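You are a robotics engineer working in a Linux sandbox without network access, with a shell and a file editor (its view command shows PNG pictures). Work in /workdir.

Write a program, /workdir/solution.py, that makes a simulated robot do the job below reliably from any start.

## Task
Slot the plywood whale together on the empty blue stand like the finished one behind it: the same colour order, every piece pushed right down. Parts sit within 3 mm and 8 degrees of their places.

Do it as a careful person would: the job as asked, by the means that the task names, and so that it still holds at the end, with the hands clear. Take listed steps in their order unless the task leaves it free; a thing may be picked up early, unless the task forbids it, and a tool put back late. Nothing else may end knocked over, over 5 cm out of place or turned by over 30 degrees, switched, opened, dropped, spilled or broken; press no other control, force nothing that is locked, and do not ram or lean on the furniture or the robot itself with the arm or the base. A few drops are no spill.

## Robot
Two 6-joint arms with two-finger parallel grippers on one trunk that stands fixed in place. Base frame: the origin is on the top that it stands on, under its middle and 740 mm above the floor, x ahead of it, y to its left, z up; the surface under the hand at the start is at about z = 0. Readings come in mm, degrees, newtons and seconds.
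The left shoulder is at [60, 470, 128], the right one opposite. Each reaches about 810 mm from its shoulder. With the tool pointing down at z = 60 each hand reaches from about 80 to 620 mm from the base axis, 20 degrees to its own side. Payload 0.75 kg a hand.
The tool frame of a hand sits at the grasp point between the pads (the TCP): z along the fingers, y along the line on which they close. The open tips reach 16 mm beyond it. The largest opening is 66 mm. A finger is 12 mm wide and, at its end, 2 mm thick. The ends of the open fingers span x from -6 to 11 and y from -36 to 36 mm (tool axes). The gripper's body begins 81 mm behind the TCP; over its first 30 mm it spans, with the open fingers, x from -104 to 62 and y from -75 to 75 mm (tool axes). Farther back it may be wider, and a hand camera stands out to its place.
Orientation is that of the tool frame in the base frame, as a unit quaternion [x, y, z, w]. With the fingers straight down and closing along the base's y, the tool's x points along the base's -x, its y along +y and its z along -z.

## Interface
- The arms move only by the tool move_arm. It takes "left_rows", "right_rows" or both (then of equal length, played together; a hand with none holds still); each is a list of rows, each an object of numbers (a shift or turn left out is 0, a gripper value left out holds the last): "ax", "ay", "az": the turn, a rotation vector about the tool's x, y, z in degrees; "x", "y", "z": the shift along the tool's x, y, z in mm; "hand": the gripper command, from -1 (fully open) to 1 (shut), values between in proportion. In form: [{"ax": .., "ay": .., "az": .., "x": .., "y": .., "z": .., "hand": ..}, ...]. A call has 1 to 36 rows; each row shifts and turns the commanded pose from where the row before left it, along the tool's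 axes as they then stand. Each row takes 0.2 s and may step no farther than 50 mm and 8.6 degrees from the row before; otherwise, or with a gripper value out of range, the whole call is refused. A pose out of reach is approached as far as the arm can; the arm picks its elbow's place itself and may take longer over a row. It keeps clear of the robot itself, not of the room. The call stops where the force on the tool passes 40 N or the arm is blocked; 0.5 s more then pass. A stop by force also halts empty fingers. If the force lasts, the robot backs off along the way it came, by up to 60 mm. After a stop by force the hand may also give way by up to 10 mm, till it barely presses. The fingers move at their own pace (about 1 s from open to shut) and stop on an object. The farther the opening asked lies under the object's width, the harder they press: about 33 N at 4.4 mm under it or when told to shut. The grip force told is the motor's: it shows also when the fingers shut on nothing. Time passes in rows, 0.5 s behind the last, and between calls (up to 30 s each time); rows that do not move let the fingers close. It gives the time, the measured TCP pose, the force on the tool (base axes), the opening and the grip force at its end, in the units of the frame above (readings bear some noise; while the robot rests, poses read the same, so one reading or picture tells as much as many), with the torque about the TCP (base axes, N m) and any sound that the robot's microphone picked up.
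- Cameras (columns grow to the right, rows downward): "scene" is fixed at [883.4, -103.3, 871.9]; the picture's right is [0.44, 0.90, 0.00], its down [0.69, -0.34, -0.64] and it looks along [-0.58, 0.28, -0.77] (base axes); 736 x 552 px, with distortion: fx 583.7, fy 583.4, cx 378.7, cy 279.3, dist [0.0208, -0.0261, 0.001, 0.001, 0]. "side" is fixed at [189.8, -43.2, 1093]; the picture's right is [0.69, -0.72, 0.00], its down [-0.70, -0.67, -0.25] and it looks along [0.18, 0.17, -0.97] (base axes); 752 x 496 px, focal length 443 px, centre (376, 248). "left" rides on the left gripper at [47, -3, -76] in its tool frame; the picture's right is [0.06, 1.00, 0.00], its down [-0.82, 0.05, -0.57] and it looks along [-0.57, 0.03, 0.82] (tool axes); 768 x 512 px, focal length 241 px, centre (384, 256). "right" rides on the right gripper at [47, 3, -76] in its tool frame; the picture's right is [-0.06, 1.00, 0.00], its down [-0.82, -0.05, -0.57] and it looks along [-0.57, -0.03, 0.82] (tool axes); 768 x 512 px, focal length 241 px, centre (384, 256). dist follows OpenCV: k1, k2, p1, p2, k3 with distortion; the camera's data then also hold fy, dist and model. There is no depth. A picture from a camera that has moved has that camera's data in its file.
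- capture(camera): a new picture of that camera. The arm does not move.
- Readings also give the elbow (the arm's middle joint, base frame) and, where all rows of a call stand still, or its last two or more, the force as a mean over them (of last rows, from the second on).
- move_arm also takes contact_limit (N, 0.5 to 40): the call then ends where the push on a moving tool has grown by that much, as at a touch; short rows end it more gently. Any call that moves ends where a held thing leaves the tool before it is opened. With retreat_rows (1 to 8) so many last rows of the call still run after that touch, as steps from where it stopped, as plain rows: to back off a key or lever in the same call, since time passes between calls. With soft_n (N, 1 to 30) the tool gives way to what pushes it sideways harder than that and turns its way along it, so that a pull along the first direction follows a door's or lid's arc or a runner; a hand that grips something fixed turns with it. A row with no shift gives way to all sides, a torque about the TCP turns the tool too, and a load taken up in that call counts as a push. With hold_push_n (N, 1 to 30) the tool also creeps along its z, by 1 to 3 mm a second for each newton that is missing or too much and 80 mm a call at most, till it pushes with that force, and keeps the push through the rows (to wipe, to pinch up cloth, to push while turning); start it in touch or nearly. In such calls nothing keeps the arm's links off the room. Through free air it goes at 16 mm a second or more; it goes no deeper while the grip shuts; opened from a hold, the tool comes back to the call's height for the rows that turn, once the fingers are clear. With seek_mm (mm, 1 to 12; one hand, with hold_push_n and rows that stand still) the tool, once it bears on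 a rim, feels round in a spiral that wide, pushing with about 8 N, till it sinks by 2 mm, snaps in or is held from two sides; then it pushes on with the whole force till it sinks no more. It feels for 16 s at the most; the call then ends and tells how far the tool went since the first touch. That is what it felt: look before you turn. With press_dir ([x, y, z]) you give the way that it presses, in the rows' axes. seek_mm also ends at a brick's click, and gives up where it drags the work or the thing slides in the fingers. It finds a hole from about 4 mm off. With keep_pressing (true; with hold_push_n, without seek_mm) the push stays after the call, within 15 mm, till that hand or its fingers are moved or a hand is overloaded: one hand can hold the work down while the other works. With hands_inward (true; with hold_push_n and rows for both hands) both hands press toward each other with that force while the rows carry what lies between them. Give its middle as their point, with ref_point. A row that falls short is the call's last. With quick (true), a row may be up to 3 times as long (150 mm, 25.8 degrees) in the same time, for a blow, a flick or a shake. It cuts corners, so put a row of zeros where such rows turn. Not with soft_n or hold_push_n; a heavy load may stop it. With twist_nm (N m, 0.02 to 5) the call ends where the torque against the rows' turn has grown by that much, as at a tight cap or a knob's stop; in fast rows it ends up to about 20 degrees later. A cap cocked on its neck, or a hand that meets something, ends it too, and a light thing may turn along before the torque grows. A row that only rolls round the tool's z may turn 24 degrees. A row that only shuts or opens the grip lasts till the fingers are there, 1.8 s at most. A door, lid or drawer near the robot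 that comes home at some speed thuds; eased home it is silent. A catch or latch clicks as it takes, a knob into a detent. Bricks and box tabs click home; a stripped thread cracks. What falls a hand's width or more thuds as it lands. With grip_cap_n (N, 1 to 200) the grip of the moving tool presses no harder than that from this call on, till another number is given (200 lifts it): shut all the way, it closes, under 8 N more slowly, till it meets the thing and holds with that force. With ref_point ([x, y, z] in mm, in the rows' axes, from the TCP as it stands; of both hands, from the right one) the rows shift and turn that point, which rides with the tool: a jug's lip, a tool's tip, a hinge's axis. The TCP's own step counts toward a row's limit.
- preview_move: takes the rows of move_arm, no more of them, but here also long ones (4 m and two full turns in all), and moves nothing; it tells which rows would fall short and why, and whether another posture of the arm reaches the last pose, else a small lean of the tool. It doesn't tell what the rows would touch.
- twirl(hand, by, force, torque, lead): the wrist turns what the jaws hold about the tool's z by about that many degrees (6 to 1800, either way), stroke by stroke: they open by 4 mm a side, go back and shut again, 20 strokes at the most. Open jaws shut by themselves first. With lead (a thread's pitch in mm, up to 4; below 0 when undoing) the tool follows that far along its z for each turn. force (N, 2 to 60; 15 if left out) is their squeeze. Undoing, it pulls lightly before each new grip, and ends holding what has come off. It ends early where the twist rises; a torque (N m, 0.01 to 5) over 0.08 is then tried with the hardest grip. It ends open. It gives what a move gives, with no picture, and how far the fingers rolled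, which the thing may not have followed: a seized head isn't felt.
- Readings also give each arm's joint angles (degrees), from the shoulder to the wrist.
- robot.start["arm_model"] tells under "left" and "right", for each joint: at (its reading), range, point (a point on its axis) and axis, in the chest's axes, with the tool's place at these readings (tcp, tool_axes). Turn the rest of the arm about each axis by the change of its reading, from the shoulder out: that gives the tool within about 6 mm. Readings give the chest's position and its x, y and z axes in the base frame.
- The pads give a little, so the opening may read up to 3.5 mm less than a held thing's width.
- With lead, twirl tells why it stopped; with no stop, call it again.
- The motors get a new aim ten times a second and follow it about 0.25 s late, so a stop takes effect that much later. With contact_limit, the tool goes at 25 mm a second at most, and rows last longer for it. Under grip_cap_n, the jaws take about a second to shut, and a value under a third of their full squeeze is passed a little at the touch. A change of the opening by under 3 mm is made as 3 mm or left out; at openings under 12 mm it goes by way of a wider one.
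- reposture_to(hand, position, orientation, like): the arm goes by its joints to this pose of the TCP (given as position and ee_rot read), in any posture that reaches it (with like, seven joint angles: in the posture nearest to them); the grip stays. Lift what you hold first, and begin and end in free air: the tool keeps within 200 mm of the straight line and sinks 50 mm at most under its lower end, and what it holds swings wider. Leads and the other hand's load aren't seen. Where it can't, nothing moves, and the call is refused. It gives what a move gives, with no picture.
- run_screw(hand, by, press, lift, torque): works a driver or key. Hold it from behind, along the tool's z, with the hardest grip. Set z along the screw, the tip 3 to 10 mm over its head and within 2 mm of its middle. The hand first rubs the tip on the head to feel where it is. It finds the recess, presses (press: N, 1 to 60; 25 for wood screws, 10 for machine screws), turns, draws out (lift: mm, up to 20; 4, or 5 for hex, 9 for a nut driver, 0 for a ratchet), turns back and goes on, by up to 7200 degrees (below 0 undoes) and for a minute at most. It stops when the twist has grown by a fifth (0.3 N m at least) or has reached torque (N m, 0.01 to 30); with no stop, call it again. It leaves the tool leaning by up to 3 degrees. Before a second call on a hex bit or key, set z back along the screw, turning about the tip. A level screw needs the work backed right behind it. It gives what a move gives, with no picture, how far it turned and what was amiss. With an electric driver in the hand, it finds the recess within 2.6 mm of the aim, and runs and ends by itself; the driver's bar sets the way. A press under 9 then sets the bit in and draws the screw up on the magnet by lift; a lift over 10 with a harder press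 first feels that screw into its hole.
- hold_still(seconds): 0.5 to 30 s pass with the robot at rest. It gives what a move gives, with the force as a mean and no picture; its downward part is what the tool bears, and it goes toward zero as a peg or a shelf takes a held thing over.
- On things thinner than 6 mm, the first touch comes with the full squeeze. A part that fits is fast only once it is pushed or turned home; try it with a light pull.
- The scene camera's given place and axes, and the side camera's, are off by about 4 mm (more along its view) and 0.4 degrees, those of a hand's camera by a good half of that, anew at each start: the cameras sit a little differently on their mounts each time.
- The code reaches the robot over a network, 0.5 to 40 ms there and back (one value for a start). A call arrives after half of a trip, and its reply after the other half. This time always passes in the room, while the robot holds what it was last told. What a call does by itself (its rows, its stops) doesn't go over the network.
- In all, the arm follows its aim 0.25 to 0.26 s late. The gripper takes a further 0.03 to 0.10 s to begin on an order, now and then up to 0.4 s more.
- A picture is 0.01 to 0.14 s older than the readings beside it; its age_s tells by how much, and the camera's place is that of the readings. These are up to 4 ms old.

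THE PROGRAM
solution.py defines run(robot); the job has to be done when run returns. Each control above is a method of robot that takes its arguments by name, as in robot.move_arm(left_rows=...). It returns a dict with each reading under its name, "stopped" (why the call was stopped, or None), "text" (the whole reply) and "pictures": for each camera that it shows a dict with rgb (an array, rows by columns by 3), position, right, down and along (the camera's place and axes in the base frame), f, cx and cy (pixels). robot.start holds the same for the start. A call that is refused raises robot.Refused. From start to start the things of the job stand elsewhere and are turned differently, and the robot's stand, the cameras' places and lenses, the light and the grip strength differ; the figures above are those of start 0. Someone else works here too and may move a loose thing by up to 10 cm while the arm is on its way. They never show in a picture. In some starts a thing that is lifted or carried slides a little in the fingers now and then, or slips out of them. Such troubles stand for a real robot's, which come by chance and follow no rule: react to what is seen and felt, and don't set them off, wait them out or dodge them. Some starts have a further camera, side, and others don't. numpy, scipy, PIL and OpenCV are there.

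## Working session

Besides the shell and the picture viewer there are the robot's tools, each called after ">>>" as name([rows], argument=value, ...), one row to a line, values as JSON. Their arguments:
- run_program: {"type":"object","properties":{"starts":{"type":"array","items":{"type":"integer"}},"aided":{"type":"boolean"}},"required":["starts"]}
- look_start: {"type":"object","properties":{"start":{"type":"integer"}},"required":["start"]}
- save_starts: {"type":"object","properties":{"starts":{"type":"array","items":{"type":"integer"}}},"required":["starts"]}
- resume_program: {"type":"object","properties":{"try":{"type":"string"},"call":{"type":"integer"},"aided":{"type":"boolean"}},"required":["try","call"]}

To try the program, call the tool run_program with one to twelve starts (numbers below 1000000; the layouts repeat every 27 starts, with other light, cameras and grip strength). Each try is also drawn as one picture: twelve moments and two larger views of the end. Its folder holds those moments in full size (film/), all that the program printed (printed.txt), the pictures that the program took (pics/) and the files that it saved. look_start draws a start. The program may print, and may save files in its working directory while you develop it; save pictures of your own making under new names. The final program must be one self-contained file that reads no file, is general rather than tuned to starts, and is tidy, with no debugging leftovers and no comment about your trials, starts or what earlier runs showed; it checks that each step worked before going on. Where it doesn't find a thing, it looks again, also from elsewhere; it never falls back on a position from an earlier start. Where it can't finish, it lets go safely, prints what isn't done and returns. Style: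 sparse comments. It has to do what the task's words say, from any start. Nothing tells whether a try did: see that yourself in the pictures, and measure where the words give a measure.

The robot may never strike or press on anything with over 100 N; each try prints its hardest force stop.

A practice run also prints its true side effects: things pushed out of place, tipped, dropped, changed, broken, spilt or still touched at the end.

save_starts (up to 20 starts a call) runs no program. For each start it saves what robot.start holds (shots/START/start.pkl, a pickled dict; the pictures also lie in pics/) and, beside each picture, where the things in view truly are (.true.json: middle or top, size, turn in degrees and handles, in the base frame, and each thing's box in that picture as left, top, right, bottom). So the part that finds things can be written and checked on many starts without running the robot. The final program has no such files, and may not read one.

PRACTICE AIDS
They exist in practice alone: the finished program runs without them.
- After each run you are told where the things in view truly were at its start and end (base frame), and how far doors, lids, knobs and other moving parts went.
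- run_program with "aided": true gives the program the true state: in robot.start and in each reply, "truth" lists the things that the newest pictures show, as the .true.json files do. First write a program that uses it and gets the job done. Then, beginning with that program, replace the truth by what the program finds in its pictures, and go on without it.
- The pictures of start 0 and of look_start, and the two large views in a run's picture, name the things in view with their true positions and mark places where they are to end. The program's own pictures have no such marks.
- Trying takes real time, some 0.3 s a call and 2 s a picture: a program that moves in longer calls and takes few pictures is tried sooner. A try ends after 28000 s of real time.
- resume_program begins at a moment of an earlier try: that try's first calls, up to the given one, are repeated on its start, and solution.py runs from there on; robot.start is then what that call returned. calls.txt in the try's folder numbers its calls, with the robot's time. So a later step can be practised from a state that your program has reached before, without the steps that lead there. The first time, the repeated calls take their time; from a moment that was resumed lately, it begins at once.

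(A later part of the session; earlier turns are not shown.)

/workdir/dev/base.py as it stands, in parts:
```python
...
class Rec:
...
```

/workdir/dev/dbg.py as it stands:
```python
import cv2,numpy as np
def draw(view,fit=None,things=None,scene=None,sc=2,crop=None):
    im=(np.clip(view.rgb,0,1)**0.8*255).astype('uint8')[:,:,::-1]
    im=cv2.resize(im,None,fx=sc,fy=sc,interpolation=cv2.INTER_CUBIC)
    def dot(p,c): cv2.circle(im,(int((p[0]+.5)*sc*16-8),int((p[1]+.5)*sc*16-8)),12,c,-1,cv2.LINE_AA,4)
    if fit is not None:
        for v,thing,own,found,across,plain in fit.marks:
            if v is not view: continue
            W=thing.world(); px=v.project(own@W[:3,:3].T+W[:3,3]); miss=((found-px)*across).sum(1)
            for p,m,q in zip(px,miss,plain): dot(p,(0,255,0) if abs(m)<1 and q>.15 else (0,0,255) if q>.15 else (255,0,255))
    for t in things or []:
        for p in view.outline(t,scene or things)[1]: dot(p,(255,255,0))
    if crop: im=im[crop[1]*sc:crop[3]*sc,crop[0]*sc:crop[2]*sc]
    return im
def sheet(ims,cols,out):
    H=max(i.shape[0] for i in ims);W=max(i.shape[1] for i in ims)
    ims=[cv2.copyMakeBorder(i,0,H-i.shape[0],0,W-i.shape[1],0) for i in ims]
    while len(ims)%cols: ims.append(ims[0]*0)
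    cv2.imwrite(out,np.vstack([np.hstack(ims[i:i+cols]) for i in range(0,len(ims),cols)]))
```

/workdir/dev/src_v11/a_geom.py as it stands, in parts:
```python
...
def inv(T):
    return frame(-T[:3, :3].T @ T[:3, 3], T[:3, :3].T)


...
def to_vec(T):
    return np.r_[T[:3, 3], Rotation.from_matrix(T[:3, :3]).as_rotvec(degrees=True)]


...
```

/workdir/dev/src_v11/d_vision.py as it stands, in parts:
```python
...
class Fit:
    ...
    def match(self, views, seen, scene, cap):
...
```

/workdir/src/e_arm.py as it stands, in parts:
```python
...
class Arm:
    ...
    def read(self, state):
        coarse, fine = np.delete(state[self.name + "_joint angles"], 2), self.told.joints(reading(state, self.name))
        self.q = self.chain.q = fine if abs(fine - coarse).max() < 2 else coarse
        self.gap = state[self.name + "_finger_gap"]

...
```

>>> run_program(starts=[50005,50306,50607,50908,51209,51510,51811,52112,52413,52714,53015,53316], aided=true)

```text
start 50005: the program ran to its end; ended at 1020 s after 528 calls; force stops 0; side effects: none; picture: runs/032_start50005/film.png
truly, at the start (base frame, mm): blue whale stand middle [399.0, -56.0, 12.0], turned -76.0 degrees; whale body middle [135.0, -152.0, 78.0], turned 71.0 degrees; red whale rib middle [315.0, -312.0, 61.0], turned 96.0 degrees; orange whale rib middle [189.0, 164.0, 60.0], turned 71.0 degrees; yellow whale rib middle [216.0, 244.0, 58.0], turned 71.0 degrees; green whale rib middle [324.0, -395.0, 54.0], turned 96.0 degrees; blue whale rib middle [176.0, 124.0, 48.0], turned 71.0 degrees; purple whale rib middle [311.0, -270.0, 43.0], turned 96.0 degrees; whale tail middle [320.0, -354.0, 43.0], turned 96.0 degrees; whale spout middle [202.0, 204.0, 43.0], turned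 71.0 degrees; grooved block middle [195.0, 184.0, 11.0], turned 71.0 degrees; grooved block middle [318.0, -333.0, 11.0], turned 96.0 degrees; grooved rail middle [130.0, -166.0, 11.0], turned 71.0 degrees
truly, at the end (base frame, mm): blue whale stand middle [399.0, -56.0, 12.0], turned -76.0 degrees; whale body middle [401.0, -65.0, 78.0], turned -76.0 degrees; red whale rib middle [383.0, 8.0, 95.0], turned 105.0 degrees; orange whale rib middle [390.0, -19.0, 94.0], turned 104.0 degrees; yellow whale rib middle [397.0, -46.0, 92.0], turned -75.0 degrees; green whale rib middle [403.0, -73.0, 88.0], turned 104.0 degrees; blue whale rib middle [410.0, -100.0, 82.0], turned -76.0 degrees; purple whale rib middle [417.0, -127.0, 77.0], turned 104.0 degrees; whale tail middle [431.0, -182.0, 147.0], turned 104.0 degrees; whale spout middle [376.0, 37.0, 137.0], turned 104.0 degrees; grooved block middle [318.0, -333.0, 11.0], turned 96.0 degrees; grooved block middle [196.0, 185.0, 11.0], turned 72.0 degrees; grooved rail middle [130.0, -166.0, 11.0], turned 71.0 degrees
The whale is finished.
real 1498 cpu 88 calls 528

start 50306: the program ran to its end; ended at 960 s after 468 calls; force stops 0; side effects: none; picture: runs/032_start50306/film.png
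truly, at the start (base frame, mm): blue whale stand middle [348.0, 77.0, 12.0], turned 72.0 degrees; whale body middle [180.0, 147.0, 78.0], turned 73.0 degrees; red whale rib middle [355.0, -146.0, 61.0], turned 94.0 degrees; orange whale rib middle [240.0, 387.0, 60.0], turned 56.0 degrees; yellow whale rib middle [286.0, 457.0, 58.0], turned 56.0 degrees; green whale rib middle [361.0, -230.0, 54.0], turned 94.0 degrees; blue whale rib middle [216.0, 353.0, 48.0], turned 56.0 degrees; purple whale rib middle [352.0, -104.0, 43.0], turned 94.0 degrees; whale tail middle [358.0, -188.0, 43.0], turned 94.0 degrees; whale spout middle [263.0, 422.0, 43.0], turned 56.0 degrees; grooved rail middle [176.0, 132.0, 11.0], turned 73.0 degrees; grooved block middle [356.0, -167.0, 11.0], turned 94.0 degrees; grooved block middle [251.0, 405.0, 11.0], turned 56.0 degrees; finished whale model middle [-61.0, -206.0, 92.0], turned 97.0 degrees
truly, at the end (base frame, mm): blue whale stand middle [349.0, 77.0, 12.0], turned 72.0 degrees; whale body middle [352.0, 86.0, 78.0], turned 72.0 degrees; red whale rib middle [328.0, 15.0, 95.0], turned 76.0 degrees; orange whale rib middle [337.0, 42.0, 94.0], turned 71.0 degrees; yellow whale rib middle [345.0, 68.0, 92.0], turned 72.0 degrees; green whale rib middle [354.0, 95.0, 88.0], turned -109.0 degrees; blue whale rib middle [363.0, 121.0, 82.0], turned 71.0 degrees; purple whale rib middle [372.0, 148.0, 77.0], turned -108.0 degrees; whale tail middle [390.0, 201.0, 147.0], turned -109.0 degrees; whale spout middle [318.0, -13.0, 137.0], turned 71.0 degrees; grooved block middle [251.0, 404.0, 11.0], turned 56.0 degrees; grooved block middle [356.0, -167.0, 11.0], turned 94.0 degrees; grooved rail middle [176.0, 132.0, 11.0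], turned 73.0 degrees
The whale is finished.
real 1379 cpu 92 calls 468

start 50607: the program ran to its end; ended at 1033 s after 498 calls; force stops 0; side effects: none; picture: runs/032_start50607/film.png
truly, at the start (base frame, mm): blue whale stand middle [317.0, -128.0, 12.0], turned -90.0 degrees; whale body middle [123.0, -78.0, 78.0], turned 112.0 degrees; red whale rib middle [209.0, -378.0, 61.0], turned 114.0 degrees; orange whale rib middle [319.0, 85.0, 60.0], turned 55.0 degrees; yellow whale rib middle [367.0, 154.0, 58.0], turned 55.0 degrees; green whale rib middle [244.0, -454.0, 54.0], turned 114.0 degrees; blue whale rib middle [295.0, 51.0, 48.0], turned 55.0 degrees; purple whale rib middle [192.0, -339.0, 43.0], turned 114.0 degrees; whale tail middle [227.0, -416.0, 43.0], turned 114.0 degrees; whale spout middle [343.0, 120.0, 43.0], turned 55.0 degrees; grooved block middle [218.0, -397.0, 11.0], turned 114.0 degrees; grooved rail middle [129.0, -92.0, 11.0], turned 112.0 degrees
truly, at the end (base frame, mm): blue whale stand middle [317.0, -128.0, 12.0], turned -90.0 degrees; whale body middle [317.0, -137.0, 78.0], turned -90.0 degrees; red whale rib middle [317.0, -62.0, 95.0], turned 90.0 degrees; orange whale rib middle [317.0, -89.0, 94.0], turned 86.0 degrees; yellow whale rib middle [317.0, -117.0, 92.0], turned -90.0 degrees; green whale rib middle [317.0, -145.0, 88.0], turned 90.0 degrees; blue whale rib middle [317.0, -173.0, 82.0], turned -90.0 degrees; purple whale rib middle [317.0, -201.0, 77.0], turned 90.0 degrees; whale tail middle [317.0, -257.0, 147.0], turned -90.0 degrees; whale spout middle [318.0, -31.0, 137.0], turned 90.0 degrees; grooved block middle [218.0, -398.0, 11.0], turned 114.0 degrees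; grooved block middle [331.0, 103.0, 11.0], turned 55.0 degrees
The whale is finished.
real 1529 cpu 77 calls 498

start 50908: the program ran to its end; ended at 1003 s after 496 calls; force stops 0; side effects: none; picture: runs/032_start50908/film.png
truly, at the start (base frame, mm): blue whale stand middle [156.0, -40.0, 12.0], turned -86.0 degrees; whale body middle [290.0, 1.0, 78.0], turned -71.0 degrees; red whale rib middle [80.0, 190.0, 61.0], turned -110.0 degrees; orange whale rib middle [51.0, -246.0, 60.0], turned -94.0 degrees; yellow whale rib middle [45.0, -330.0, 58.0], turned -94.0 degrees; green whale rib middle [109.0, 269.0, 54.0], turned -110.0 degrees; blue whale rib middle [54.0, -204.0, 48.0], turned -94.0 degrees; purple whale rib middle [66.0, 151.0, 43.0], turned -110.0 degrees; whale tail middle [94.0, 230.0, 43.0], turned -110.0 degrees; whale spout middle [48.0, -288.0, 43.0], turned -94.0 degrees; grooved rail middle [285.0, 16.0, 11.0], turned -71.0 degrees; grooved block middle [87.0, 210.0, 11.0], turned -110.0 degrees; finished whale model middle [422.0, 321.0, 92.0], turned -48.0 degrees; grooved block middle [49.0, -267.0, 11.0], turned -94.0 degrees
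truly, at the end (base frame, mm): blue whale stand middle [158.0, -38.0, 12.0], turned -86.0 degrees; whale body middle [159.0, -47.0, 78.0], turned -86.0 degrees; red whale rib middle [153.0, 28.0, 95.0], turned 95.0 degrees; orange whale rib middle [155.0, 0.0, 94.0], turned 94.0 degrees; yellow whale rib middle [157.0, -28.0, 92.0], turned -86.0 degrees; green whale rib middle [159.0, -56.0, 88.0], turned 94.0 degrees; blue whale rib middle [161.0, -83.0, 82.0], turned -86.0 degrees; purple whale rib middle [163.0, -111.0, 77.0], turned 94.0 degrees; whale tail middle [167.0, -167.0, 147.0], turned 95.0 degrees; whale spout middle [151.0, 58.0, 137.0], turned 94.0 degrees; finished whale model middle [422.0, 321.0, 92.0], turned -48.0 degrees; grooved block middle [49.0, -268.0, 11.0], turned -94.0 degrees; grooved block middle [88.0, 212.0, 11.0], turned -110.0 degrees
The whale is finished.
real 1453 cpu 96 calls 496

start 51209: the program ran to its end; ended at 1095 s after 538 calls; force stops 0; side effects: none; picture: runs/032_start51209/film.png
truly, at the start (base frame, mm): blue whale stand middle [227.0, -23.0, 12.0], turned 107.0 degrees; whale body middle [97.0, 71.0, 78.0], turned 89.0 degrees; red whale rib middle [289.0, -296.0, 61.0], turned 109.0 degrees; orange whale rib middle [221.0, 254.0, 60.0], turned 96.0 degrees; yellow whale rib middle [212.0, 338.0, 58.0], turned 96.0 degrees; green whale rib middle [316.0, -375.0, 54.0], turned 109.0 degrees; blue whale rib middle [225.0, 212.0, 48.0], turned 96.0 degrees; purple whale rib middle [275.0, -256.0, 43.0], turned 109.0 degrees; whale tail middle [303.0, -336.0, 43.0], turned 109.0 degrees; whale spout middle [216.0, 296.0, 43.0], turned 96.0 degrees; grooved block middle [296.0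, -316.0, 11.0], turned 109.0 degrees; grooved block middle [218.0, 275.0, 11.0], turned 96.0 degrees; grooved rail middle [97.0, 56.0, 11.0], turned 89.0 degrees; finished whale model middle [-77.0, -219.0, 92.0], turned 118.0 degrees
truly, at the end (base frame, mm): blue whale stand middle [227.0, -28.0, 12.0], turned 107.0 degrees; whale body middle [224.0, -19.0, 78.0], turned 107.0 degrees; red whale rib middle [246.0, -91.0, 95.0], turned 108.0 degrees; orange whale rib middle [238.0, -64.0, 94.0], turned -74.0 degrees; yellow whale rib middle [230.0, -38.0, 92.0], turned 107.0 degrees; green whale rib middle [221.0, -11.0, 88.0], turned 107.0 degrees; blue whale rib middle [213.0, 16.0, 82.0], turned 107.0 degrees; purple whale rib middle [205.0, 43.0, 77.0], turned 107.0 degrees; whale tail middle [189.0, 97.0, 147.0], turned 107.0 degrees; whale spout middle [255.0, -119.0, 137.0], turned -73.0 degrees; grooved block middle [295.0, -314.0, 11.0], turned 109.0 degrees; grooved block middle [218.0, 277.0, 11.0], turned 96.0 degrees
the orange rib has moved
The whale is finished.
real 1708 cpu 92 calls 538

start 51510: the program ran to its end; ended at 918 s after 467 calls; force stops 0; side effects: none; picture: runs/032_start51510/film.png
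truly, at the start (base frame, mm): blue whale stand middle [249.0, 82.0, 12.0], turned 97.0 degrees; whale body middle [123.0, 161.0, 78.0], turned 81.0 degrees; red whale rib middle [298.0, -190.0, 61.0], turned 54.0 degrees; orange whale rib middle [228.0, 341.0, 60.0], turned 93.0 degrees; yellow whale rib middle [224.0, 425.0, 58.0], turned 93.0 degrees; green whale rib middle [248.0, -258.0, 54.0], turned 54.0 degrees; blue whale rib middle [230.0, 299.0, 48.0], turned 93.0 degrees; purple whale rib middle [323.0, -156.0, 43.0], turned 54.0 degrees; whale tail middle [273.0, -224.0, 43.0], turned 54.0 degrees; whale spout middle [226.0, 383.0, 43.0], turned 93.0 degrees; grooved block middle [227.0, 362.0, 11.0], turned 93.0 degrees; grooved block middle [286.0, -207.0, 11.0], turned 54.0 degrees; grooved rail middle [121.0, 146.0, 11.0], turned 81.0 degrees; finished whale model middle [75.0, -219.0, 92.0], turned 86.0 degrees
truly, at the end (base frame, mm): blue whale stand middle [250.0, 79.0, 12.0], turned 97.0 degrees; whale body middle [249.0, 88.0, 78.0], turned 97.0 degrees; red whale rib middle [258.0, 14.0, 95.0], turned -84.0 degrees; orange whale rib middle [254.0, 41.0, 94.0], turned 97.0 degrees; yellow whale rib middle [251.0, 69.0, 92.0], turned 97.0 degrees; green whale rib middle [247.0, 97.0, 88.0], turned -83.0 degrees; blue whale rib middle [244.0, 124.0, 82.0], turned -83.0 degrees; purple whale rib middle [241.0, 152.0, 77.0], turned 97.0 degrees; whale tail middle [234.0, 208.0, 147.0], turned 97.0 degrees; whale spout middle [261.0, -16.0, 137.0], turned 97.0 degrees; grooved block middle [227.0, 362.0, 11.0], turned 93.0 degrees; grooved block middle [285.0, -207.0, 11.0], turned 54.0 degrees; finished whale model middle [75.0, -219.0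, 92.0], turned 86.0 degrees; grooved rail middle [121.0, 146.0, 11.0], turned 81.0 degrees
The whale is finished.
real 1389 cpu 105 calls 467

start 51811: the program ran to its end; ended at 933 s after 474 calls; force stops 0; side effects: none; picture: runs/032_start51811/film.png
truly, at the start (base frame, mm): blue whale stand middle [276.0, 46.0, 12.0], turned 79.0 degrees; whale body middle [136.0, 114.0, 78.0], turned 85.0 degrees; red whale rib middle [263.0, -190.0, 61.0], turned 91.0 degrees; orange whale rib middle [282.0, 394.0, 60.0], turned 117.0 degrees; yellow whale rib middle [244.0, 468.0, 58.0], turned 117.0 degrees; green whale rib middle [264.0, -274.0, 54.0], turned 91.0 degrees; blue whale rib middle [301.0, 356.0, 48.0], turned 117.0 degrees; purple whale rib middle [263.0, -148.0, 43.0], turned 91.0 degrees; whale tail middle [264.0, -232.0, 43.0], turned 91.0 degrees; whale spout middle [263.0, 431.0, 43.0], turned 117.0 degrees; grooved block middle [272.0, 412.0, 11.0], turned 117.0 degrees; grooved rail middle [134.0, 99.0, 11.0], turned 85.0 degrees; grooved block middle [264.0, -211.0, 11.0], turned 91.0 degrees
truly, at the end (base frame, mm): blue whale stand middle [277.0, 46.0, 12.0], turned 78.0 degrees; whale body middle [279.0, 55.0, 78.0], turned 78.0 degrees; red whale rib middle [263.0, -18.0, 95.0], turned 78.0 degrees; orange whale rib middle [269.0, 9.0, 94.0], turned 77.0 degrees; yellow whale rib middle [275.0, 36.0, 92.0], turned 77.0 degrees; green whale rib middle [281.0, 63.0, 88.0], turned -104.0 degrees; blue whale rib middle [287.0, 91.0, 82.0], turned 78.0 degrees; purple whale rib middle [293.0, 118.0, 77.0], turned -102.0 degrees; whale tail middle [305.0, 173.0, 147.0], turned -103.0 degrees; whale spout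 middle [256.0, -48.0, 137.0], turned 78.0 degrees; grooved block middle [272.0, 413.0, 11.0], turned 117.0 degrees; grooved block middle [264.0, -212.0, 11.0], turned 91.0 degrees; finished whale model middle [26.0, -217.0, 92.0], turned 106.0 degrees
The whale is finished.
real 1373 cpu 75 calls 474

start 52112: the program ran to its end; ended at 1113 s after 557 calls; force stops 0; side effects: none; picture: runs/032_start52112/film.png
truly, at the start (base frame, mm): blue whale stand middle [153.0, 9.0, 12.0], turned -92.0 degrees; whale body middle [300.0, -22.0, 78.0], turned -80.0 degrees; red whale rib middle [165.0, 247.0, 61.0], turned -59.0 degrees; orange whale rib middle [206.0, -283.0, 60.0], turned -76.0 degrees; yellow whale rib middle [226.0, -365.0, 58.0], turned -76.0 degrees; green whale rib middle [121.0, 319.0, 54.0], turned -59.0 degrees; blue whale rib middle [196.0, -242.0, 48.0], turned -76.0 degrees; purple whale rib middle [186.0, 211.0, 43.0], turned -59.0 degrees; whale tail middle [143.0, 283.0, 43.0], turned -59.0 degrees; whale spout middle [216.0, -324.0, 43.0], turned -76.0 degrees; grooved rail middle [297.0, -7.0, 11.0], turned -80.0 degrees; finished whale model middle [391.0, 309.0, 92.0], turned -48.0 degrees; grooved block middle [154.0, 265.0, 11.0], turned -59.0 degrees; grooved block middle [211.0, -304.0, 11.0], turned -76.0 degrees
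truly, at the end (base frame, mm): blue whale stand middle [153.0, 8.0, 12.0], turned -93.0 degrees; whale body middle [155.0, -1.0, 78.0], turned -93.0 degrees; red whale rib middle [159.0, 74.0, 95.0], turned -92.0 degrees; orange whale rib middle [158.0, 47.0, 94.0], turned 87.0 degrees; yellow whale rib middle [156.0, 18.0, 92.0], turned -93.0 degrees; green whale rib middle [155.0, -9.0, 88.0], turned -92.0 degrees; blue whale rib middle [153.0, -37.0, 82.0], turned -92.0 degrees; purple whale rib middle [152.0, -65.0, 77.0], turned 87.0 degrees; whale tail middle [152.0, -121.0, 147.0], turned 88.0 degrees; whale spout middle [162.0, 104.0, 137.0], turned -92.0 degrees; finished whale model middle [391.0, 309.0, 92.0], turned -48.0 degrees; grooved block middle [211.0, -305.0, 11.0], turned -77.0 degrees; grooved block middle [153.0, 265.0, 11.0], turned -59.0 degrees
The whale is finished.
real 1725 cpu 114 calls 557

start 52413: the program ran to its end; ended at 951 s after 452 calls; force stops 0; side effects: none; picture: runs/032_start52413/film.png
truly, at the start (base frame, mm): blue whale stand middle [219.0, 80.0, 12.0], turned -94.0 degrees; whale body middle [93.0, 173.0, 78.0], turned 92.0 degrees; red whale rib middle [106.0, -151.0, 61.0], turned 71.0 degrees; orange whale rib middle [228.0, 387.0, 60.0], turned 54.0 degrees; yellow whale rib middle [277.0, 456.0, 58.0], turned 54.0 degrees; green whale rib middle [78.0, -230.0, 54.0], turned 71.0 degrees; blue whale rib middle [203.0, 353.0, 48.0], turned 54.0 degrees; purple whale rib middle [120.0, -111.0, 43.0], turned 71.0 degrees; whale tail middle [92.0, -191.0, 43.0], turned 71.0 degrees; whale spout middle [252.0, 421.0, 43.0], turned 54.0 degrees; grooved block middle [240.0,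 404.0, 11.0], turned 54.0 degrees
truly, at the end (base frame, mm): blue whale stand middle [220.0, 88.0, 12.0], turned -94.0 degrees; whale body middle [219.0, 79.0, 78.0], turned -94.0 degrees; red whale rib middle [224.0, 154.0, 95.0], turned 85.0 degrees; orange whale rib middle [222.0, 126.0, 94.0], turned 86.0 degrees; yellow whale rib middle [220.0, 98.0, 92.0], turned 86.0 degrees; green whale rib middle [219.0, 70.0, 88.0], turned -94.0 degrees; blue whale rib middle [217.0, 42.0, 82.0], turned 87.0 degrees; purple whale rib middle [215.0, 14.0, 77.0], turned 84.0 degrees; whale tail middle [211.0, -41.0, 147.0], turned -94.0 degrees; whale spout middle [226.0, 184.0, 137.0], turned 86.0 degrees; grooved block middle [240.0, 404.0, 11.0], turned 54.0 degrees; grooved block middle [99.0, -171.0, 11.0], turned 71.0 degrees; grooved rail middle [94.0, 157.0, 11.0], turned 92.0 degrees
The whale is finished.
real 1381 cpu 117 calls 452

start 52714: the program ran to its end; ended at 1021 s after 496 calls; force stops 0; side effects: none; picture: runs/032_start52714/film.png
truly, at the start (base frame, mm): blue whale stand middle [128.0, 20.0, 12.0], turned 83.0 degrees; whale body middle [298.0, -25.0, 78.0], turned -89.0 degrees; red whale rib middle [54.0, 240.0, 61.0], turned -87.0 degrees; orange whale rib middle [119.0, -233.0, 60.0], turned -57.0 degrees; yellow whale rib middle [165.0, -303.0, 58.0], turned -57.0 degrees; green whale rib middle [50.0, 324.0, 54.0], turned -87.0 degrees; blue whale rib middle [96.0, -198.0, 48.0], turned -57.0 degrees; purple whale rib middle [56.0, 198.0, 43.0], turned -87.0 degrees; whale tail middle [52.0, 282.0, 43.0], turned -87.0 degrees; whale spout middle [142.0, -268.0, 43.0], turned -57.0 degrees; finished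 whale model middle [365.0, 300.0, 92.0], turned -66.0 degrees; grooved rail middle [298.0, -9.0, 11.0], turned -89.0 degrees; grooved block middle [130.0, -250.0, 11.0], turned -57.0 degrees; grooved block middle [53.0, 261.0, 11.0], turned -87.0 degrees
truly, at the end (base frame, mm): blue whale stand middle [128.0, 18.0, 12.0], turned 83.0 degrees; whale body middle [129.0, 27.0, 78.0], turned 83.0 degrees; red whale rib middle [120.0, -48.0, 95.0], turned 83.0 degrees; orange whale rib middle [123.0, -20.0, 94.0], turned 82.0 degrees; yellow whale rib middle [127.0, 7.0, 92.0], turned -97.0 degrees; green whale rib middle [130.0, 35.0, 88.0], turned 83.0 degrees; blue whale rib middle [134.0, 63.0, 82.0], turned 84.0 degrees; purple whale rib middle [137.0, 90.0, 77.0], turned -97.0 degrees; whale tail middle [144.0, 146.0, 147.0], turned 83.0 degrees; whale spout middle [116.0, -78.0, 137.0], turned -97.0 degrees; finished whale model middle [365.0, 300.0, 92.0], turned -66.0 degrees; grooved block middle [130.0, -250.0, 11.0], turned -57.0 degrees; grooved block middle [52.0, 263.0, 11.0], turned -87.0 degrees
the stand isn't where it was
the blue rib has moved
The whale is finished.
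real 1476 cpu 114 calls 496

start 53015: the program ran to its end; ended at 932 s after 461 calls; force stops 0; side effects: none; picture: runs/032_start53015/film.png
truly, at the start (base frame, mm): blue whale stand middle [262.0, 76.0, 12.0], turned -85.0 degrees; whale body middle [104.0, 138.0, 78.0], turned 104.0 degrees; red whale rib middle [169.0, -234.0, 61.0], turned 95.0 degrees; orange whale rib middle [209.0, 350.0, 60.0], turned 79.0 degrees; yellow whale rib middle [225.0, 432.0, 58.0], turned 79.0 degrees; green whale rib middle [177.0, -318.0, 54.0], turned 95.0 degrees; blue whale rib middle [201.0, 309.0, 48.0], turned 79.0 degrees; purple whale rib middle [165.0, -192.0, 43.0], turned 95.0 degrees; whale tail middle [173.0, -276.0, 43.0], turned 95.0 degrees; whale spout middle [217.0, 391.0, 43.0], turned 79.0 degrees; grooved block middle [213.0, 370.0, 11.0], turned 79.0 degrees; grooved block middle [171.0, -255.0, 11.0], turned 95.0 degrees; grooved rail middle [108.0, 123.0, 11.0], turned 104.0 degrees
truly, at the end (base frame, mm): blue whale stand middle [263.0, 77.0, 12.0], turned -86.0 degrees; whale body middle [263.0, 67.0, 78.0], turned -86.0 degrees; red whale rib middle [257.0, 142.0, 95.0], turned -88.0 degrees; orange whale rib middle [259.0, 115.0, 94.0], turned 93.0 degrees; yellow whale rib middle [262.0, 87.0, 92.0], turned -85.0 degrees; green whale rib middle [264.0, 59.0, 88.0], turned 95.0 degrees; blue whale rib middle [266.0, 31.0, 82.0], turned 94.0 degrees; purple whale rib middle [268.0, 3.0, 77.0], turned 94.0 degrees; whale tail middle [272.0, -53.0, 147.0], turned -86.0 degrees; whale spout middle [256.0, 172.0, 137.0], turned 94.0 degrees; grooved block middle [213.0, 371.0, 11.0], turned 79.0 degrees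; grooved block middle [171.0, -255.0, 11.0], turned 95.0 degrees
The whale is finished.
real 1344 cpu 85 calls 461

start 53316: the program ran to its end; ended at 970 s after 513 calls; force stops 0; side effects: none; picture: runs/032_start53316/film.png
truly, at the start (base frame, mm): blue whale stand middle [285.0, -110.0, 12.0], turned 65.0 degrees; whale body middle [150.0, -97.0, 78.0], turned 91.0 degrees; red whale rib middle [245.0, -404.0, 61.0], turned 119.0 degrees; orange whale rib middle [216.0, 147.0, 60.0], turned 77.0 degrees; yellow whale rib middle [235.0, 228.0, 58.0], turned 77.0 degrees; green whale rib middle [285.0, -477.0, 54.0], turned 119.0 degrees; blue whale rib middle [206.0, 106.0, 48.0], turned 77.0 degrees; purple whale rib middle [225.0, -367.0, 43.0], turned 119.0 degrees; whale tail middle [265.0, -440.0, 43.0], turned 119.0 degrees; whale spout middle [225.0, 187.0, 43.0], turned 77.0 degrees; grooved block middle [255.0, -422.0, 11.0], turned 119.0 degrees; grooved block middle [221.0, 167.0, 11.0], turned 77.0 degrees
truly, at the end (base frame, mm): blue whale stand middle [284.0, -112.0, 12.0], turned 65.0 degrees; whale body middle [288.0, -103.0, 78.0], turned 65.0 degrees; red whale rib middle [256.0, -171.0, 95.0], turned 65.0 degrees; orange whale rib middle [268.0, -146.0, 94.0], turned 65.0 degrees; yellow whale rib middle [279.0, -121.0, 92.0], turned 65.0 degrees; green whale rib middle [291.0, -96.0, 88.0], turned 65.0 degrees; blue whale rib middle [303.0, -70.0, 82.0], turned 65.0 degrees; purple whale rib middle [315.0, -45.0, 77.0], turned 65.0 degrees; whale tail middle [339.0, 5.0, 147.0], turned 65.0 degrees; whale spout middle [243.0, -199.0, 137.0], turned 65.0 degrees; grooved block middle [256.0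, -423.0, 11.0], turned 119.0 degrees; grooved block middle [221.0, 168.0, 11.0], turned 77.0 degrees; finished whale model middle [-32.0, -237.0, 92.0], turned 125.0 degrees
The whale is finished.
real 1483 cpu 92 calls 513
```

```bash
cd /workdir && cat > dev/t_draw.py <<'EOF'
exec(open('/workdir/dev/base.py').read())
np.set_printoptions(precision=1,suppress=True,linewidth=200)
rows=[]
for d in sorted(glob.glob(f'/workdir/runs/{sys.argv[1]}*')):
    R=Rec(d.split('/')[-1]); L=R.text.splitlines()
    for i,line in enumerate(L):
        m=re.match(r' *(\d+) +DRAW (.*) (\d+)$',line)
        if not m or m[2]=='body': continue
        c=int(m[1]); a=[s for s in R.shots if s[0]<=c][-1]; b=[s for s in R.shots if s[0]>c][0]
        prev=next(l for l in L[i::-1] if ' off [' in l); nxt=next(l for l in L[i:] if ' off [' in l)
        look0=next(l for l in L[i::-1] if ' look ' in l); look=next(l for l in L[i:] if ' look ' in l)
        g=lambda l:np.array(re.search(r'hand \[(.*?)\]',l)[1].split(),float) if 'hand [' in l else np.zeros(6)
        sup=lambda l:float((re.search(r'sta (\S+)/',l) or [0,0])[1])
        mv=to_vec(inv(a[3]['stand'])@b[3]['stand']) if 'stand' in a[3] and 'stand' in b[3] else np.ones(6)*99
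        z=float(re.search(r'off \[(.*?)\]',prev)[1].split()[2])
        rows.append((int(m[3]),d[-5:],c,m[2],z,sup(look0),sup(look),np.linalg.norm(mv[:2]),(g(nxt)-g(prev))[[0,2,4]]))
for r in sorted(rows,key=lambda r:r[0]): print(*r[:7],'%.1f'%r[7],r[8])
EOF
python3 dev/t_draw.py 032; grep -n "STUCK\|TEXT" runs/032*/log.txt | cut -c1-200
```

```text
2 50005 108 purple rib 27.94 0.96 0.94 0.1 [-1.  -1.2 -1.8]
2 50005 281 yellow rib 41.54 0.99 0.62 0.4 [-0.9  0.7 -0.1]
2 50005 288 yellow rib 47.86 0.97 0.34 0.4 [ 0.9 -0.3 -0.6]
2 50005 340 orange rib 47.78 0.76 0.76 0.1 [-1.8 -0.2  0.2]
2 50005 503 tail 14.51 0.73 0.83 5.1 [-1.1 -1.2  1.4]
2 50306 392 spout 9.97 0.61 0.72 0.2 [0.4 0.2 0.1]
2 50607 192 blue rib 29.33 0.91 0.87 0.3 [-0.6  0.5  0.3]
2 50607 236 green rib 43.01 0.87 0.94 0.2 [0.  0.  0.4]
2 50607 474 tail 13.11 0.81 0.72 0.4 [-0.7 -0.6 -2.7]
2 50908 152 blue rib 30.86 0.95 0.44 0.3 [ 0.8 -0.7 -0.1]
2 50908 160 blue rib 38.42 0.96 0.44 0.3 [-2.6 -5.5 -2.4]
2 50908 168 blue rib 38.52 0.94 0.49 0.2 [-0.3 -1.1 -0.7]
2 50908 265 yellow rib 42.23 0.91 0.9 0.0 [-0.6 -1.7  0.3]
2 50908 318 orange rib 45.22 0.95 0.86 0.3 [-1.  -1.5  0.7]
2 51209 100 purple rib 33.34 0.97 0.97 0.2 [ 0.3 -0.1 -0.5]
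2 51209 150 blue rib 30.34 0.94 0.96 0.2 [-0.9 -0.2 -0.5]
2 51209 158 blue rib 38.5 0.94 0.75 0.2 [-0.6 -0.9 -1.7]
2 51209 268 yellow rib 38.35 0.88 0.83 0.3 [-0.5  0.5 -0.9]
2 51209 506 tail 13.89 0.73 0.66 0.6 [-1.5  0.4 -0.1]
2 51209 514 tail 16.18 0.84 0.91 0.6 [ 0.3 -0.6 -1.5]
2 51510 134 blue rib 38.92 0.9 0.46 0.2 [ 0.7 -0.3 -0.2]
2 51510 142 blue rib 38.95 0.91 0.5 0.1 [-0.3 -0.7 -0.5]
2 51510 151 blue rib 38.63 0.91 0.5 0.3 [-0.1 -0.9 -1. ]
2 51510 161 blue rib 38.56 0.91 0.54 0.1 [-0.1 -0.3 -1.5]
2 51510 212 green rib 43.26 0.9 0.87 0.1 [ 0.  -0.3 -0.2]
2 51510 302 orange rib 47.74 0.88 0.85 0.0 [-1.3 -1.8 -0.2]
2 51811 156 blue rib 37.74 0.84 0.89 0.2 [-0.4  0.  -0.2]
2 51811 342 red rib 50.48 0.65 0.76 0.2 [0.2 0.2 0.7]
2 51811 394 spout 13.17 0.89 0.67 1.9 [-0.6 -0.5  0.6]
2 52112 111 purple rib 64.55 0.95 0.37 0.3 [ 0.  -0.7 -3.3]
2 52112 127 purple rib 31.77 0.95 0.96 0.2 [-2.3 -0.8  0.6]
2 52112 268 yellow rib 41.97 0.77 0.83 0.1 [ 0.  -1.3  0.8]
2 52112 405 red rib 47.58 0.84 0.88 0.1 [-1.3 -1.4  0.4]
2 52112 469 spout 19.14 0.83 0.84 0.2 [-0.6 -0.2  0.2]
2 52413 383 spout 13.96 0.65 0.62 0.2 [-0.7 -1.5 -0.3]
2 52413 391 spout 15.92 0.64 0.55 0.2 [-1.9 -0.5  1.1]
2 52714 254 yellow rib 39.74 0.87 0.91 0.1 [-0.1  0.2 -0.1]
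2 52714 264 yellow rib 48.41 0.86 0.87 0.1 [ 0.2  0.2 -0.6]
2 52714 374 red rib 46.73 0.91 0.86 0.2 [-0.5  0.3  0.3]
2 52714 425 spout 13.52 0.81 0.81 0.1 [-0.2 -0.3  1.3]
2 53015 388 spout 13.93 0.64 0.73 0.1 [ 0.3 -0.5 -0.2]
2 53015 436 tail 16.91 0.93 0.82 0.1 [-0.5 -0.3  0.1]
2 53316 206 green rib 33.25 0.92 0.68 2.2 [-0.2  0.1  0.1]
2 53316 382 red rib 46.75 0.73 0.78 0.1 [-1.2 -0.7 -0.4]
2 53316 486 tail 16.79 0.7 0.81 2.4 [-1.1 -0.5  0.3]
200 50005 216 green rib 37.04 0.98 0.96 0.1 [ 0.  -0.2  0.1]
200 50005 395 red rib 48.02 0.92 0.85 0.1 [-0.3  0.1  0. ]
200 50005 404 red rib 51.49 0.96 0.57 0.6 [ 0.6 -0.6  0.4]
200 50005 456 spout 13.73 0.73 0.77 0.1 [-0.2 -0.2 -0.4]
200 50607 299 yellow rib 41.95 0.86 0.8 0.2 [-0.1 -0.3  0. ]
200 50908 418 spout 18.09 0.87 0.81 0.1 [ 0.  -0.1  0.2]
200 51209 442 spout 12.7 0.81 0.8 0.2 [ 0.2 -0.6  0.6]
200 51209 451 spout 17.31 0.83 0.69 0.4 [ 0.2 -0.9  0.3]
200 51209 461 spout 17.98 0.81 0.63 3.2 [-0.2 -0.4  0.3]
200 51811 110 purple rib 23.83 0.78 0.51 0.5 [ 0.6  0.1 -1.3]
200 52112 175 blue rib 33.06 0.91 0.89 0.1 [ 0.2 -0.4  0.1]
200 52112 335 orange rib 47.84 0.85 0.92 0.2 [0.2 0.  0.4]
200 52112 345 orange rib 51.18 0.92 0.8 1.9 [0.3 0.1 0. ]
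200 52112 353 orange rib 50.92 0.9 0.9 0.1 [ 0.7 -0.1 -0.4]
200 52112 530 tail 16.55 0.7 0.85 2.3 [-0.3 -0.2  0.2]
200 52714 310 orange rib 97.05 0.91 0.84 0.3 [0.3 0.  0. ]
200 52714 471 tail 15.76 0.85 0.9 2.6 [-0.3 -0.2  0.4]
200 53015 104 purple rib 33.25 0.92 0.95 0.3 [-0.3  0.1  0. ]
200 53015 240 yellow rib 48.61 0.78 0.84 0.6 [ 0.6  0.2 -0.4]
200 53316 103 purple rib 23.97 0.98 0.83 0.2 [-0.5 -0.7 -0.2]
200 53316 113 purple rib 33.42 0.91 0.78 0.1 [-0.2 -0.3  0. ]
200 53316 249 yellow rib 91.62 0.61 0.81 0.0 [-0.3  0.1  0. ]
200 53316 266 yellow rib 42.11 0.64 0.78 0.2 [-0.3  0.4  0.4]
200 53316 274 yellow rib 48.43 0.7 0.65 2.6 [-0.4 -0.6  1.3]
200 53316 282 yellow rib 48.43 0.72 0.8 0.2 [-0.1 -0.2  0.1]
runs/032_start51209/log.txt:438:306    STUCK the orange rib has moved
runs/032_start52714/log.txt:255:160    STUCK the stand isn't where it was
runs/032_start52714/log.txt:289:174    STUCK the blue rib has moved
```

```bash
cd /workdir && cat dev/ex.sh; dev/ex.sh 032_start51510 120 180 190
```

```text
#!/bin/bash
# ex.sh run from to
awk -v a=$2 -v b=$3 '$1>=a && $1<=b' runs/$1/log.txt | grep -vE "missing|  try |sweep |  gap |grip |park " | sed -E 's/ +/ /g; s/\] \[[^]]*\] gap/] gap/' | cut -c1-${4:-150}
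121 look ri le 0.2s chi 3 sta 0.94/1167 blu 0.92/221
121 blue rib off [ 0.7 0.54 98.93 0.23 0.05 0.12] sd [0.2 0.3 0.3 0.2 0.5 0.6] sup 0.92/221 in left hand [ 0. 0.1 -0.1 -0.1 -0. 0. ] lean 1.3
122 > l 5 free miss [ 0.1 -0. 0.2] gap 4.8 F [ 0. -4. 1.] q [ 83 3 102 -42 79 101]
124 look ri le 0.3s chi 1 sta 0.95/1194 blu 0.92/254
124 blue rib off [ 0.09 0.02 82.2 0. 0.08 0.1 ] sd [0.2 0.3 0.4 0.2 0.5 0.6] sup 0.92/254 in left hand [ 0.4 0.1 0.1 -0.1 0.1 0.1] lean 1.3
125 > l 3 free miss [-0.2 0.4 0.2] gap 4.8 F [ 0. 1. -2.] q [ 81 2 102 -40 78 99]
126 > l 5 push miss [1.3 0.8 2.2] gap 4.8 F [-1. 2. 2.] q [ 81 2 104 -40 77 100]
127 look ri 0.2s chi 1 sta 0.91/589 blu 0.98/163
127 blue rib off [ 2.6 3.87 72.22 -0.28 1.68 0.01] sd [0.3 0.6 0.5 0.5 0.4 0.8] sup 0.98/163 in left hand [ 0.5 0.1 0.4 -0.1 -0.2 0.2] lean 1.8
128 > l 7 push miss [0.4 0.6 0.9] gap 4.8 F [ 0. 3. -2.] q [ 83 5 107 -43 74 105]
130 look ri le 0.9s chi 10 sta 0.45/1325 blu 0.84/247
130 blue rib off [-0.82 0.67 47.97 0.19 0.61 0.23] sd [0.4 0.4 0.3 0.3 0.5 0.6] sup 0.84/247 in left hand [-0.1 0.1 -2.1 -0.4 0.8 0.3] lean 1.8
131 > l 3 free miss [-1.5 -1.4 1.1] gap 4.8 F [ 0. 1. -1.] q [ 81 4 107 -41 72 103]
132 > l 2 free miss [-0.3 0.2 1. ] gap 4.8 F [-0. 0. -1.] q [ 81 4 107 -41 72 103]
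133 > l 4 push miss [ 0.8 -1.7 4.7] gap 4.8 F [-0. -1. 3.] q [ 81 4 108 -42 71 104]
134 look ri 0.2s chi 2 sta 0.90/555 blu 0.83/149
134 blue rib off [ 3.06 0.82 38.92 -0.64 2.82 0.14] sd [0.3 0.5 0.4 0.5 0.4 0.8] sup 0.83/149 in left hand [-0.9 0.1 -1.8 -0.5 0.7 0.2] lean 1.6
134 DRAW blue rib 2
136 > l 4 push miss [ 1.1 -0.6 -0. ] gap 5.8 F [ 0. 0. -0.] q [ 83 5 107 -44 73 106]
139 look ri le 0.9s chi 6 sta 0.46/1312 blu 0.84/251
139 blue rib off [ 1.08 -0.09 44.72 -0.11 -0.25 0.12] sd [0.4 0.3 0.3 0.3 0.4 0.6] sup 0.84/251 in left hand [-0.2 0.1 -2.1 -0.6 0.5 0.3] lean 1.6
140 > l 2 free miss [-0. 0.1 -1.5] gap 4.8 F [-0. 2. -3.] q [ 83 5 108 -44 73 106]
141 > l 4 push miss [ 2.6 -0.3 5.7] gap 4.8 F [-1. -2. 7.] q [ 83 5 108 -45 72 107]
142 look ri 0.2s chi 1 sta 0.91/551 blu 0.85/147
142 blue rib off [ 3.23 0.07 38.95 0.1 -1.1 0.21] sd [0.4 0.5 0.4 0.5 0.5 0.8] sup 0.85/147 in left hand [-0.6 0.1 -2.1 -1. 0.5 0.3] lean 1.9
142 DRAW blue rib 2
144 > l 3 push miss [ 0.3 0.2 -0.7] gap 5.8 F [ 1. -5. 0.] q [ 83 5 108 -44 73 105]
147 look ri le 1.0s chi 3 sta 0.50/1314 blu 0.86/249
147 blue rib off [ 1.76 0. 45.38 0.16 -0.74 -0.26] sd [0.4 0.3 0.3 0.3 0.4 0.6] sup 0.86/249 in left hand [-0.9 0. -2.8 -1. -0. 0.2] lean 1.9
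148 > l 2 free miss [1.1 0.5 0.4] gap 4.8 F [ 0. -2. -1.] q [ 82 5 108 -44 72 106]
149 > l 2 free miss [-0.3 0. 0.1] gap 4.8 F [-0. 2. -2.] q [ 82 5 108 -43 72 105]
150 > l 4 push miss [2.2 0.1 4.9] gap 4.8 F [-1. 1. 5.] q [ 83 5 109 -45 71 107]
151 look ri 0.2s chi 0 sta 0.91/559 blu 0.82/144
151 blue rib off [ 4.57 0.52 38.63 -0.19 -0.47 -0.23] sd [0.3 0.5 0.4 0.5 0.4 0.8] sup 0.82/144 in left hand [-0.9 0. -2.6 -1. -0. 0.2] lean 1.5
151 DRAW blue rib 2
153 > l 3 push miss [0.4 1. 0.1] gap 5.8 F [-0. 2. -2.] q [ 83 5 108 -44 73 106]
156 look ri le 0.9s chi 4 sta 0.50/1300 blu 0.86/253
156 blue rib off [ 1.77 0.64 46.12 -0.14 -1.03 0.01] sd [0.3 0.3 0.3 0.3 0.4 0.6] sup 0.86/253 in left hand [-1. 0. -3.5 -0.8 -1. 0. ] lean 1.5
157 > l 2 free miss [ 1.6 1.1 -0.5] gap 4.8 F [-1. 4. -3.] q [ 82 5 107 -43 73 105]
158 > l 2 free miss [ 1.4 0.7 -0.3] gap 4.8 F [-0. -4. 2.] q [ 82 5 107 -43 72 105]
159 > l 2 free miss [0.8 0.4 0.2] gap 4.8 F [-1. -2. 1.] q [ 83 5 107 -43 72 105]
160 > l 4 push miss [1.6 0.9 4.6] gap 4.8 F [-1. 5. 4.] q [ 83 5 108 -44 72 106]
161 look ri 0.2s chi 3 sta 0.91/546 blu 0.82/141
161 blue rib off [ 3.15 0.31 38.56 -0.01 0.51 0.11] sd [0.4 0.5 0.4 0.5 0.5 0.8] sup 0.82/141 in left hand [-1.2 0.1 -3.6 -1.2 -1.2 0. ] lean 0.2
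161 DRAW blue rib 2
163 > l 3 push miss [-0.8 -1. -0.5] gap 5.8 F [ 0. -3. -1.] q [ 84 5 108 -44 73 106]
166 look ri le 1.0s chi 2 sta 0.54/1258 blu 0.83/239
166 blue rib off [ 0.22 -0.25 44.98 0.41 -1.32 -0.14] sd [0.4 0.3 0.3 0.2 0.5 0.6] sup 0.83/239 in left hand [-1.3 -0. -3.9 -1.5 -2.7 0.2] lean 0.1
167 > l 2 free miss [ 0.9 1. -0.1] gap 4.8 F [-0. 2. -1.] q [ 83 5 108 -43 72 105]
168 > l 2 free miss [ 0.4 0.2 -0.4] gap 4.8 F [ 1. -2. -0.] q [ 83 5 108 -43 72 105]
169 > l 4 push miss [-0.1 0.6 0.8] gap 4.8 F [-1. 5. -1.] q [ 83 5 109 -43 70 106]
170 > l 5 push miss [-0.8 0.3 -0.3] gap 4.8 F [-1. 4. -0.] q [ 83 6 110 -43 69 108]
171 look ri 0.2s chi 3 sta 0.90/552 blu 0.83/106
171 blue rib off [ 0.09 0.34 24.83 -0.36 -0.12 -0.03] sd [0.5 0.5 0.5 0.5 0.6 0.8] sup 0.83/106 in left hand [-1.2 -0. -4.1 -1.2 -2.8 0.1] lean 0.2
172 > l 5 push miss [-0.4 0.6 1.1] gap 4.8 F [ 1. 2. -1.] q [ 83 7 110 -43 69 109]
173 > l 5 push miss [-0.3 0.2 0.3] gap 4.8 F [-0. 2. -1.] q [ 83 8 111 -44 67 110]
174 > l 5 push miss [0.4 0.4 3.6] gap 4.8 F [-2. 6. 3.] q [ 83 8 112 -45 66 111]
175 look ri 0.2s chi 1 sta 0.89/591 blu 0.89/89
175 blue rib off [ 0.35 0.14 0.24 -0.55 -0.7 0.34] sd [0.6 0.6 0.5 0.5 0.7 0.9] sup 0.89/89 in left hand [-1.4 0. -4.3 -1.1 -2.7 0. ] lean 0.6
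176 > l 1 push miss [-0.1 -0. 0. ] gap 4.8 F [-1. -0. -1.] q [ 83 8 112 -45 66 111]
178 > l 6 free miss [-1.8 -1.8 0.1] gap 13.8 F [-1. -4. -1.] q [ 87 6 109 -43 72 110]
180 look ri le 0.3s chi 4 sta 0.93/1273 blu 0.90/204
180 blue rib off [-0. 0.03 0.4 0.03 0.09 -0.05] sd [0.3 0.2 0.3 0.2 0.3 0.5] sup 0.90/204 in body lean -0.2
180 fit green rib
180 plan green rib
180 0.4s right 60@18,72 w6 None 
180 pick right green rib
```

```bash
cd /workdir && python3 - <<'EOF'
import cv2,numpy as np
d='/workdir/runs/032_start51510/ov/'
fs=['124_left.jpg','130_left.jpg','130_right.jpg','166_left.jpg']
ims=[cv2.imread(d+f) for f in fs]
ims=[cv2.resize(i,(900,600)) for i in ims]
cv2.imwrite('/workdir/dev/a.png',np.vstack([np.hstack(ims[:2]),np.hstack(ims[2:])]))
EOF
```

```text
(no output)
```

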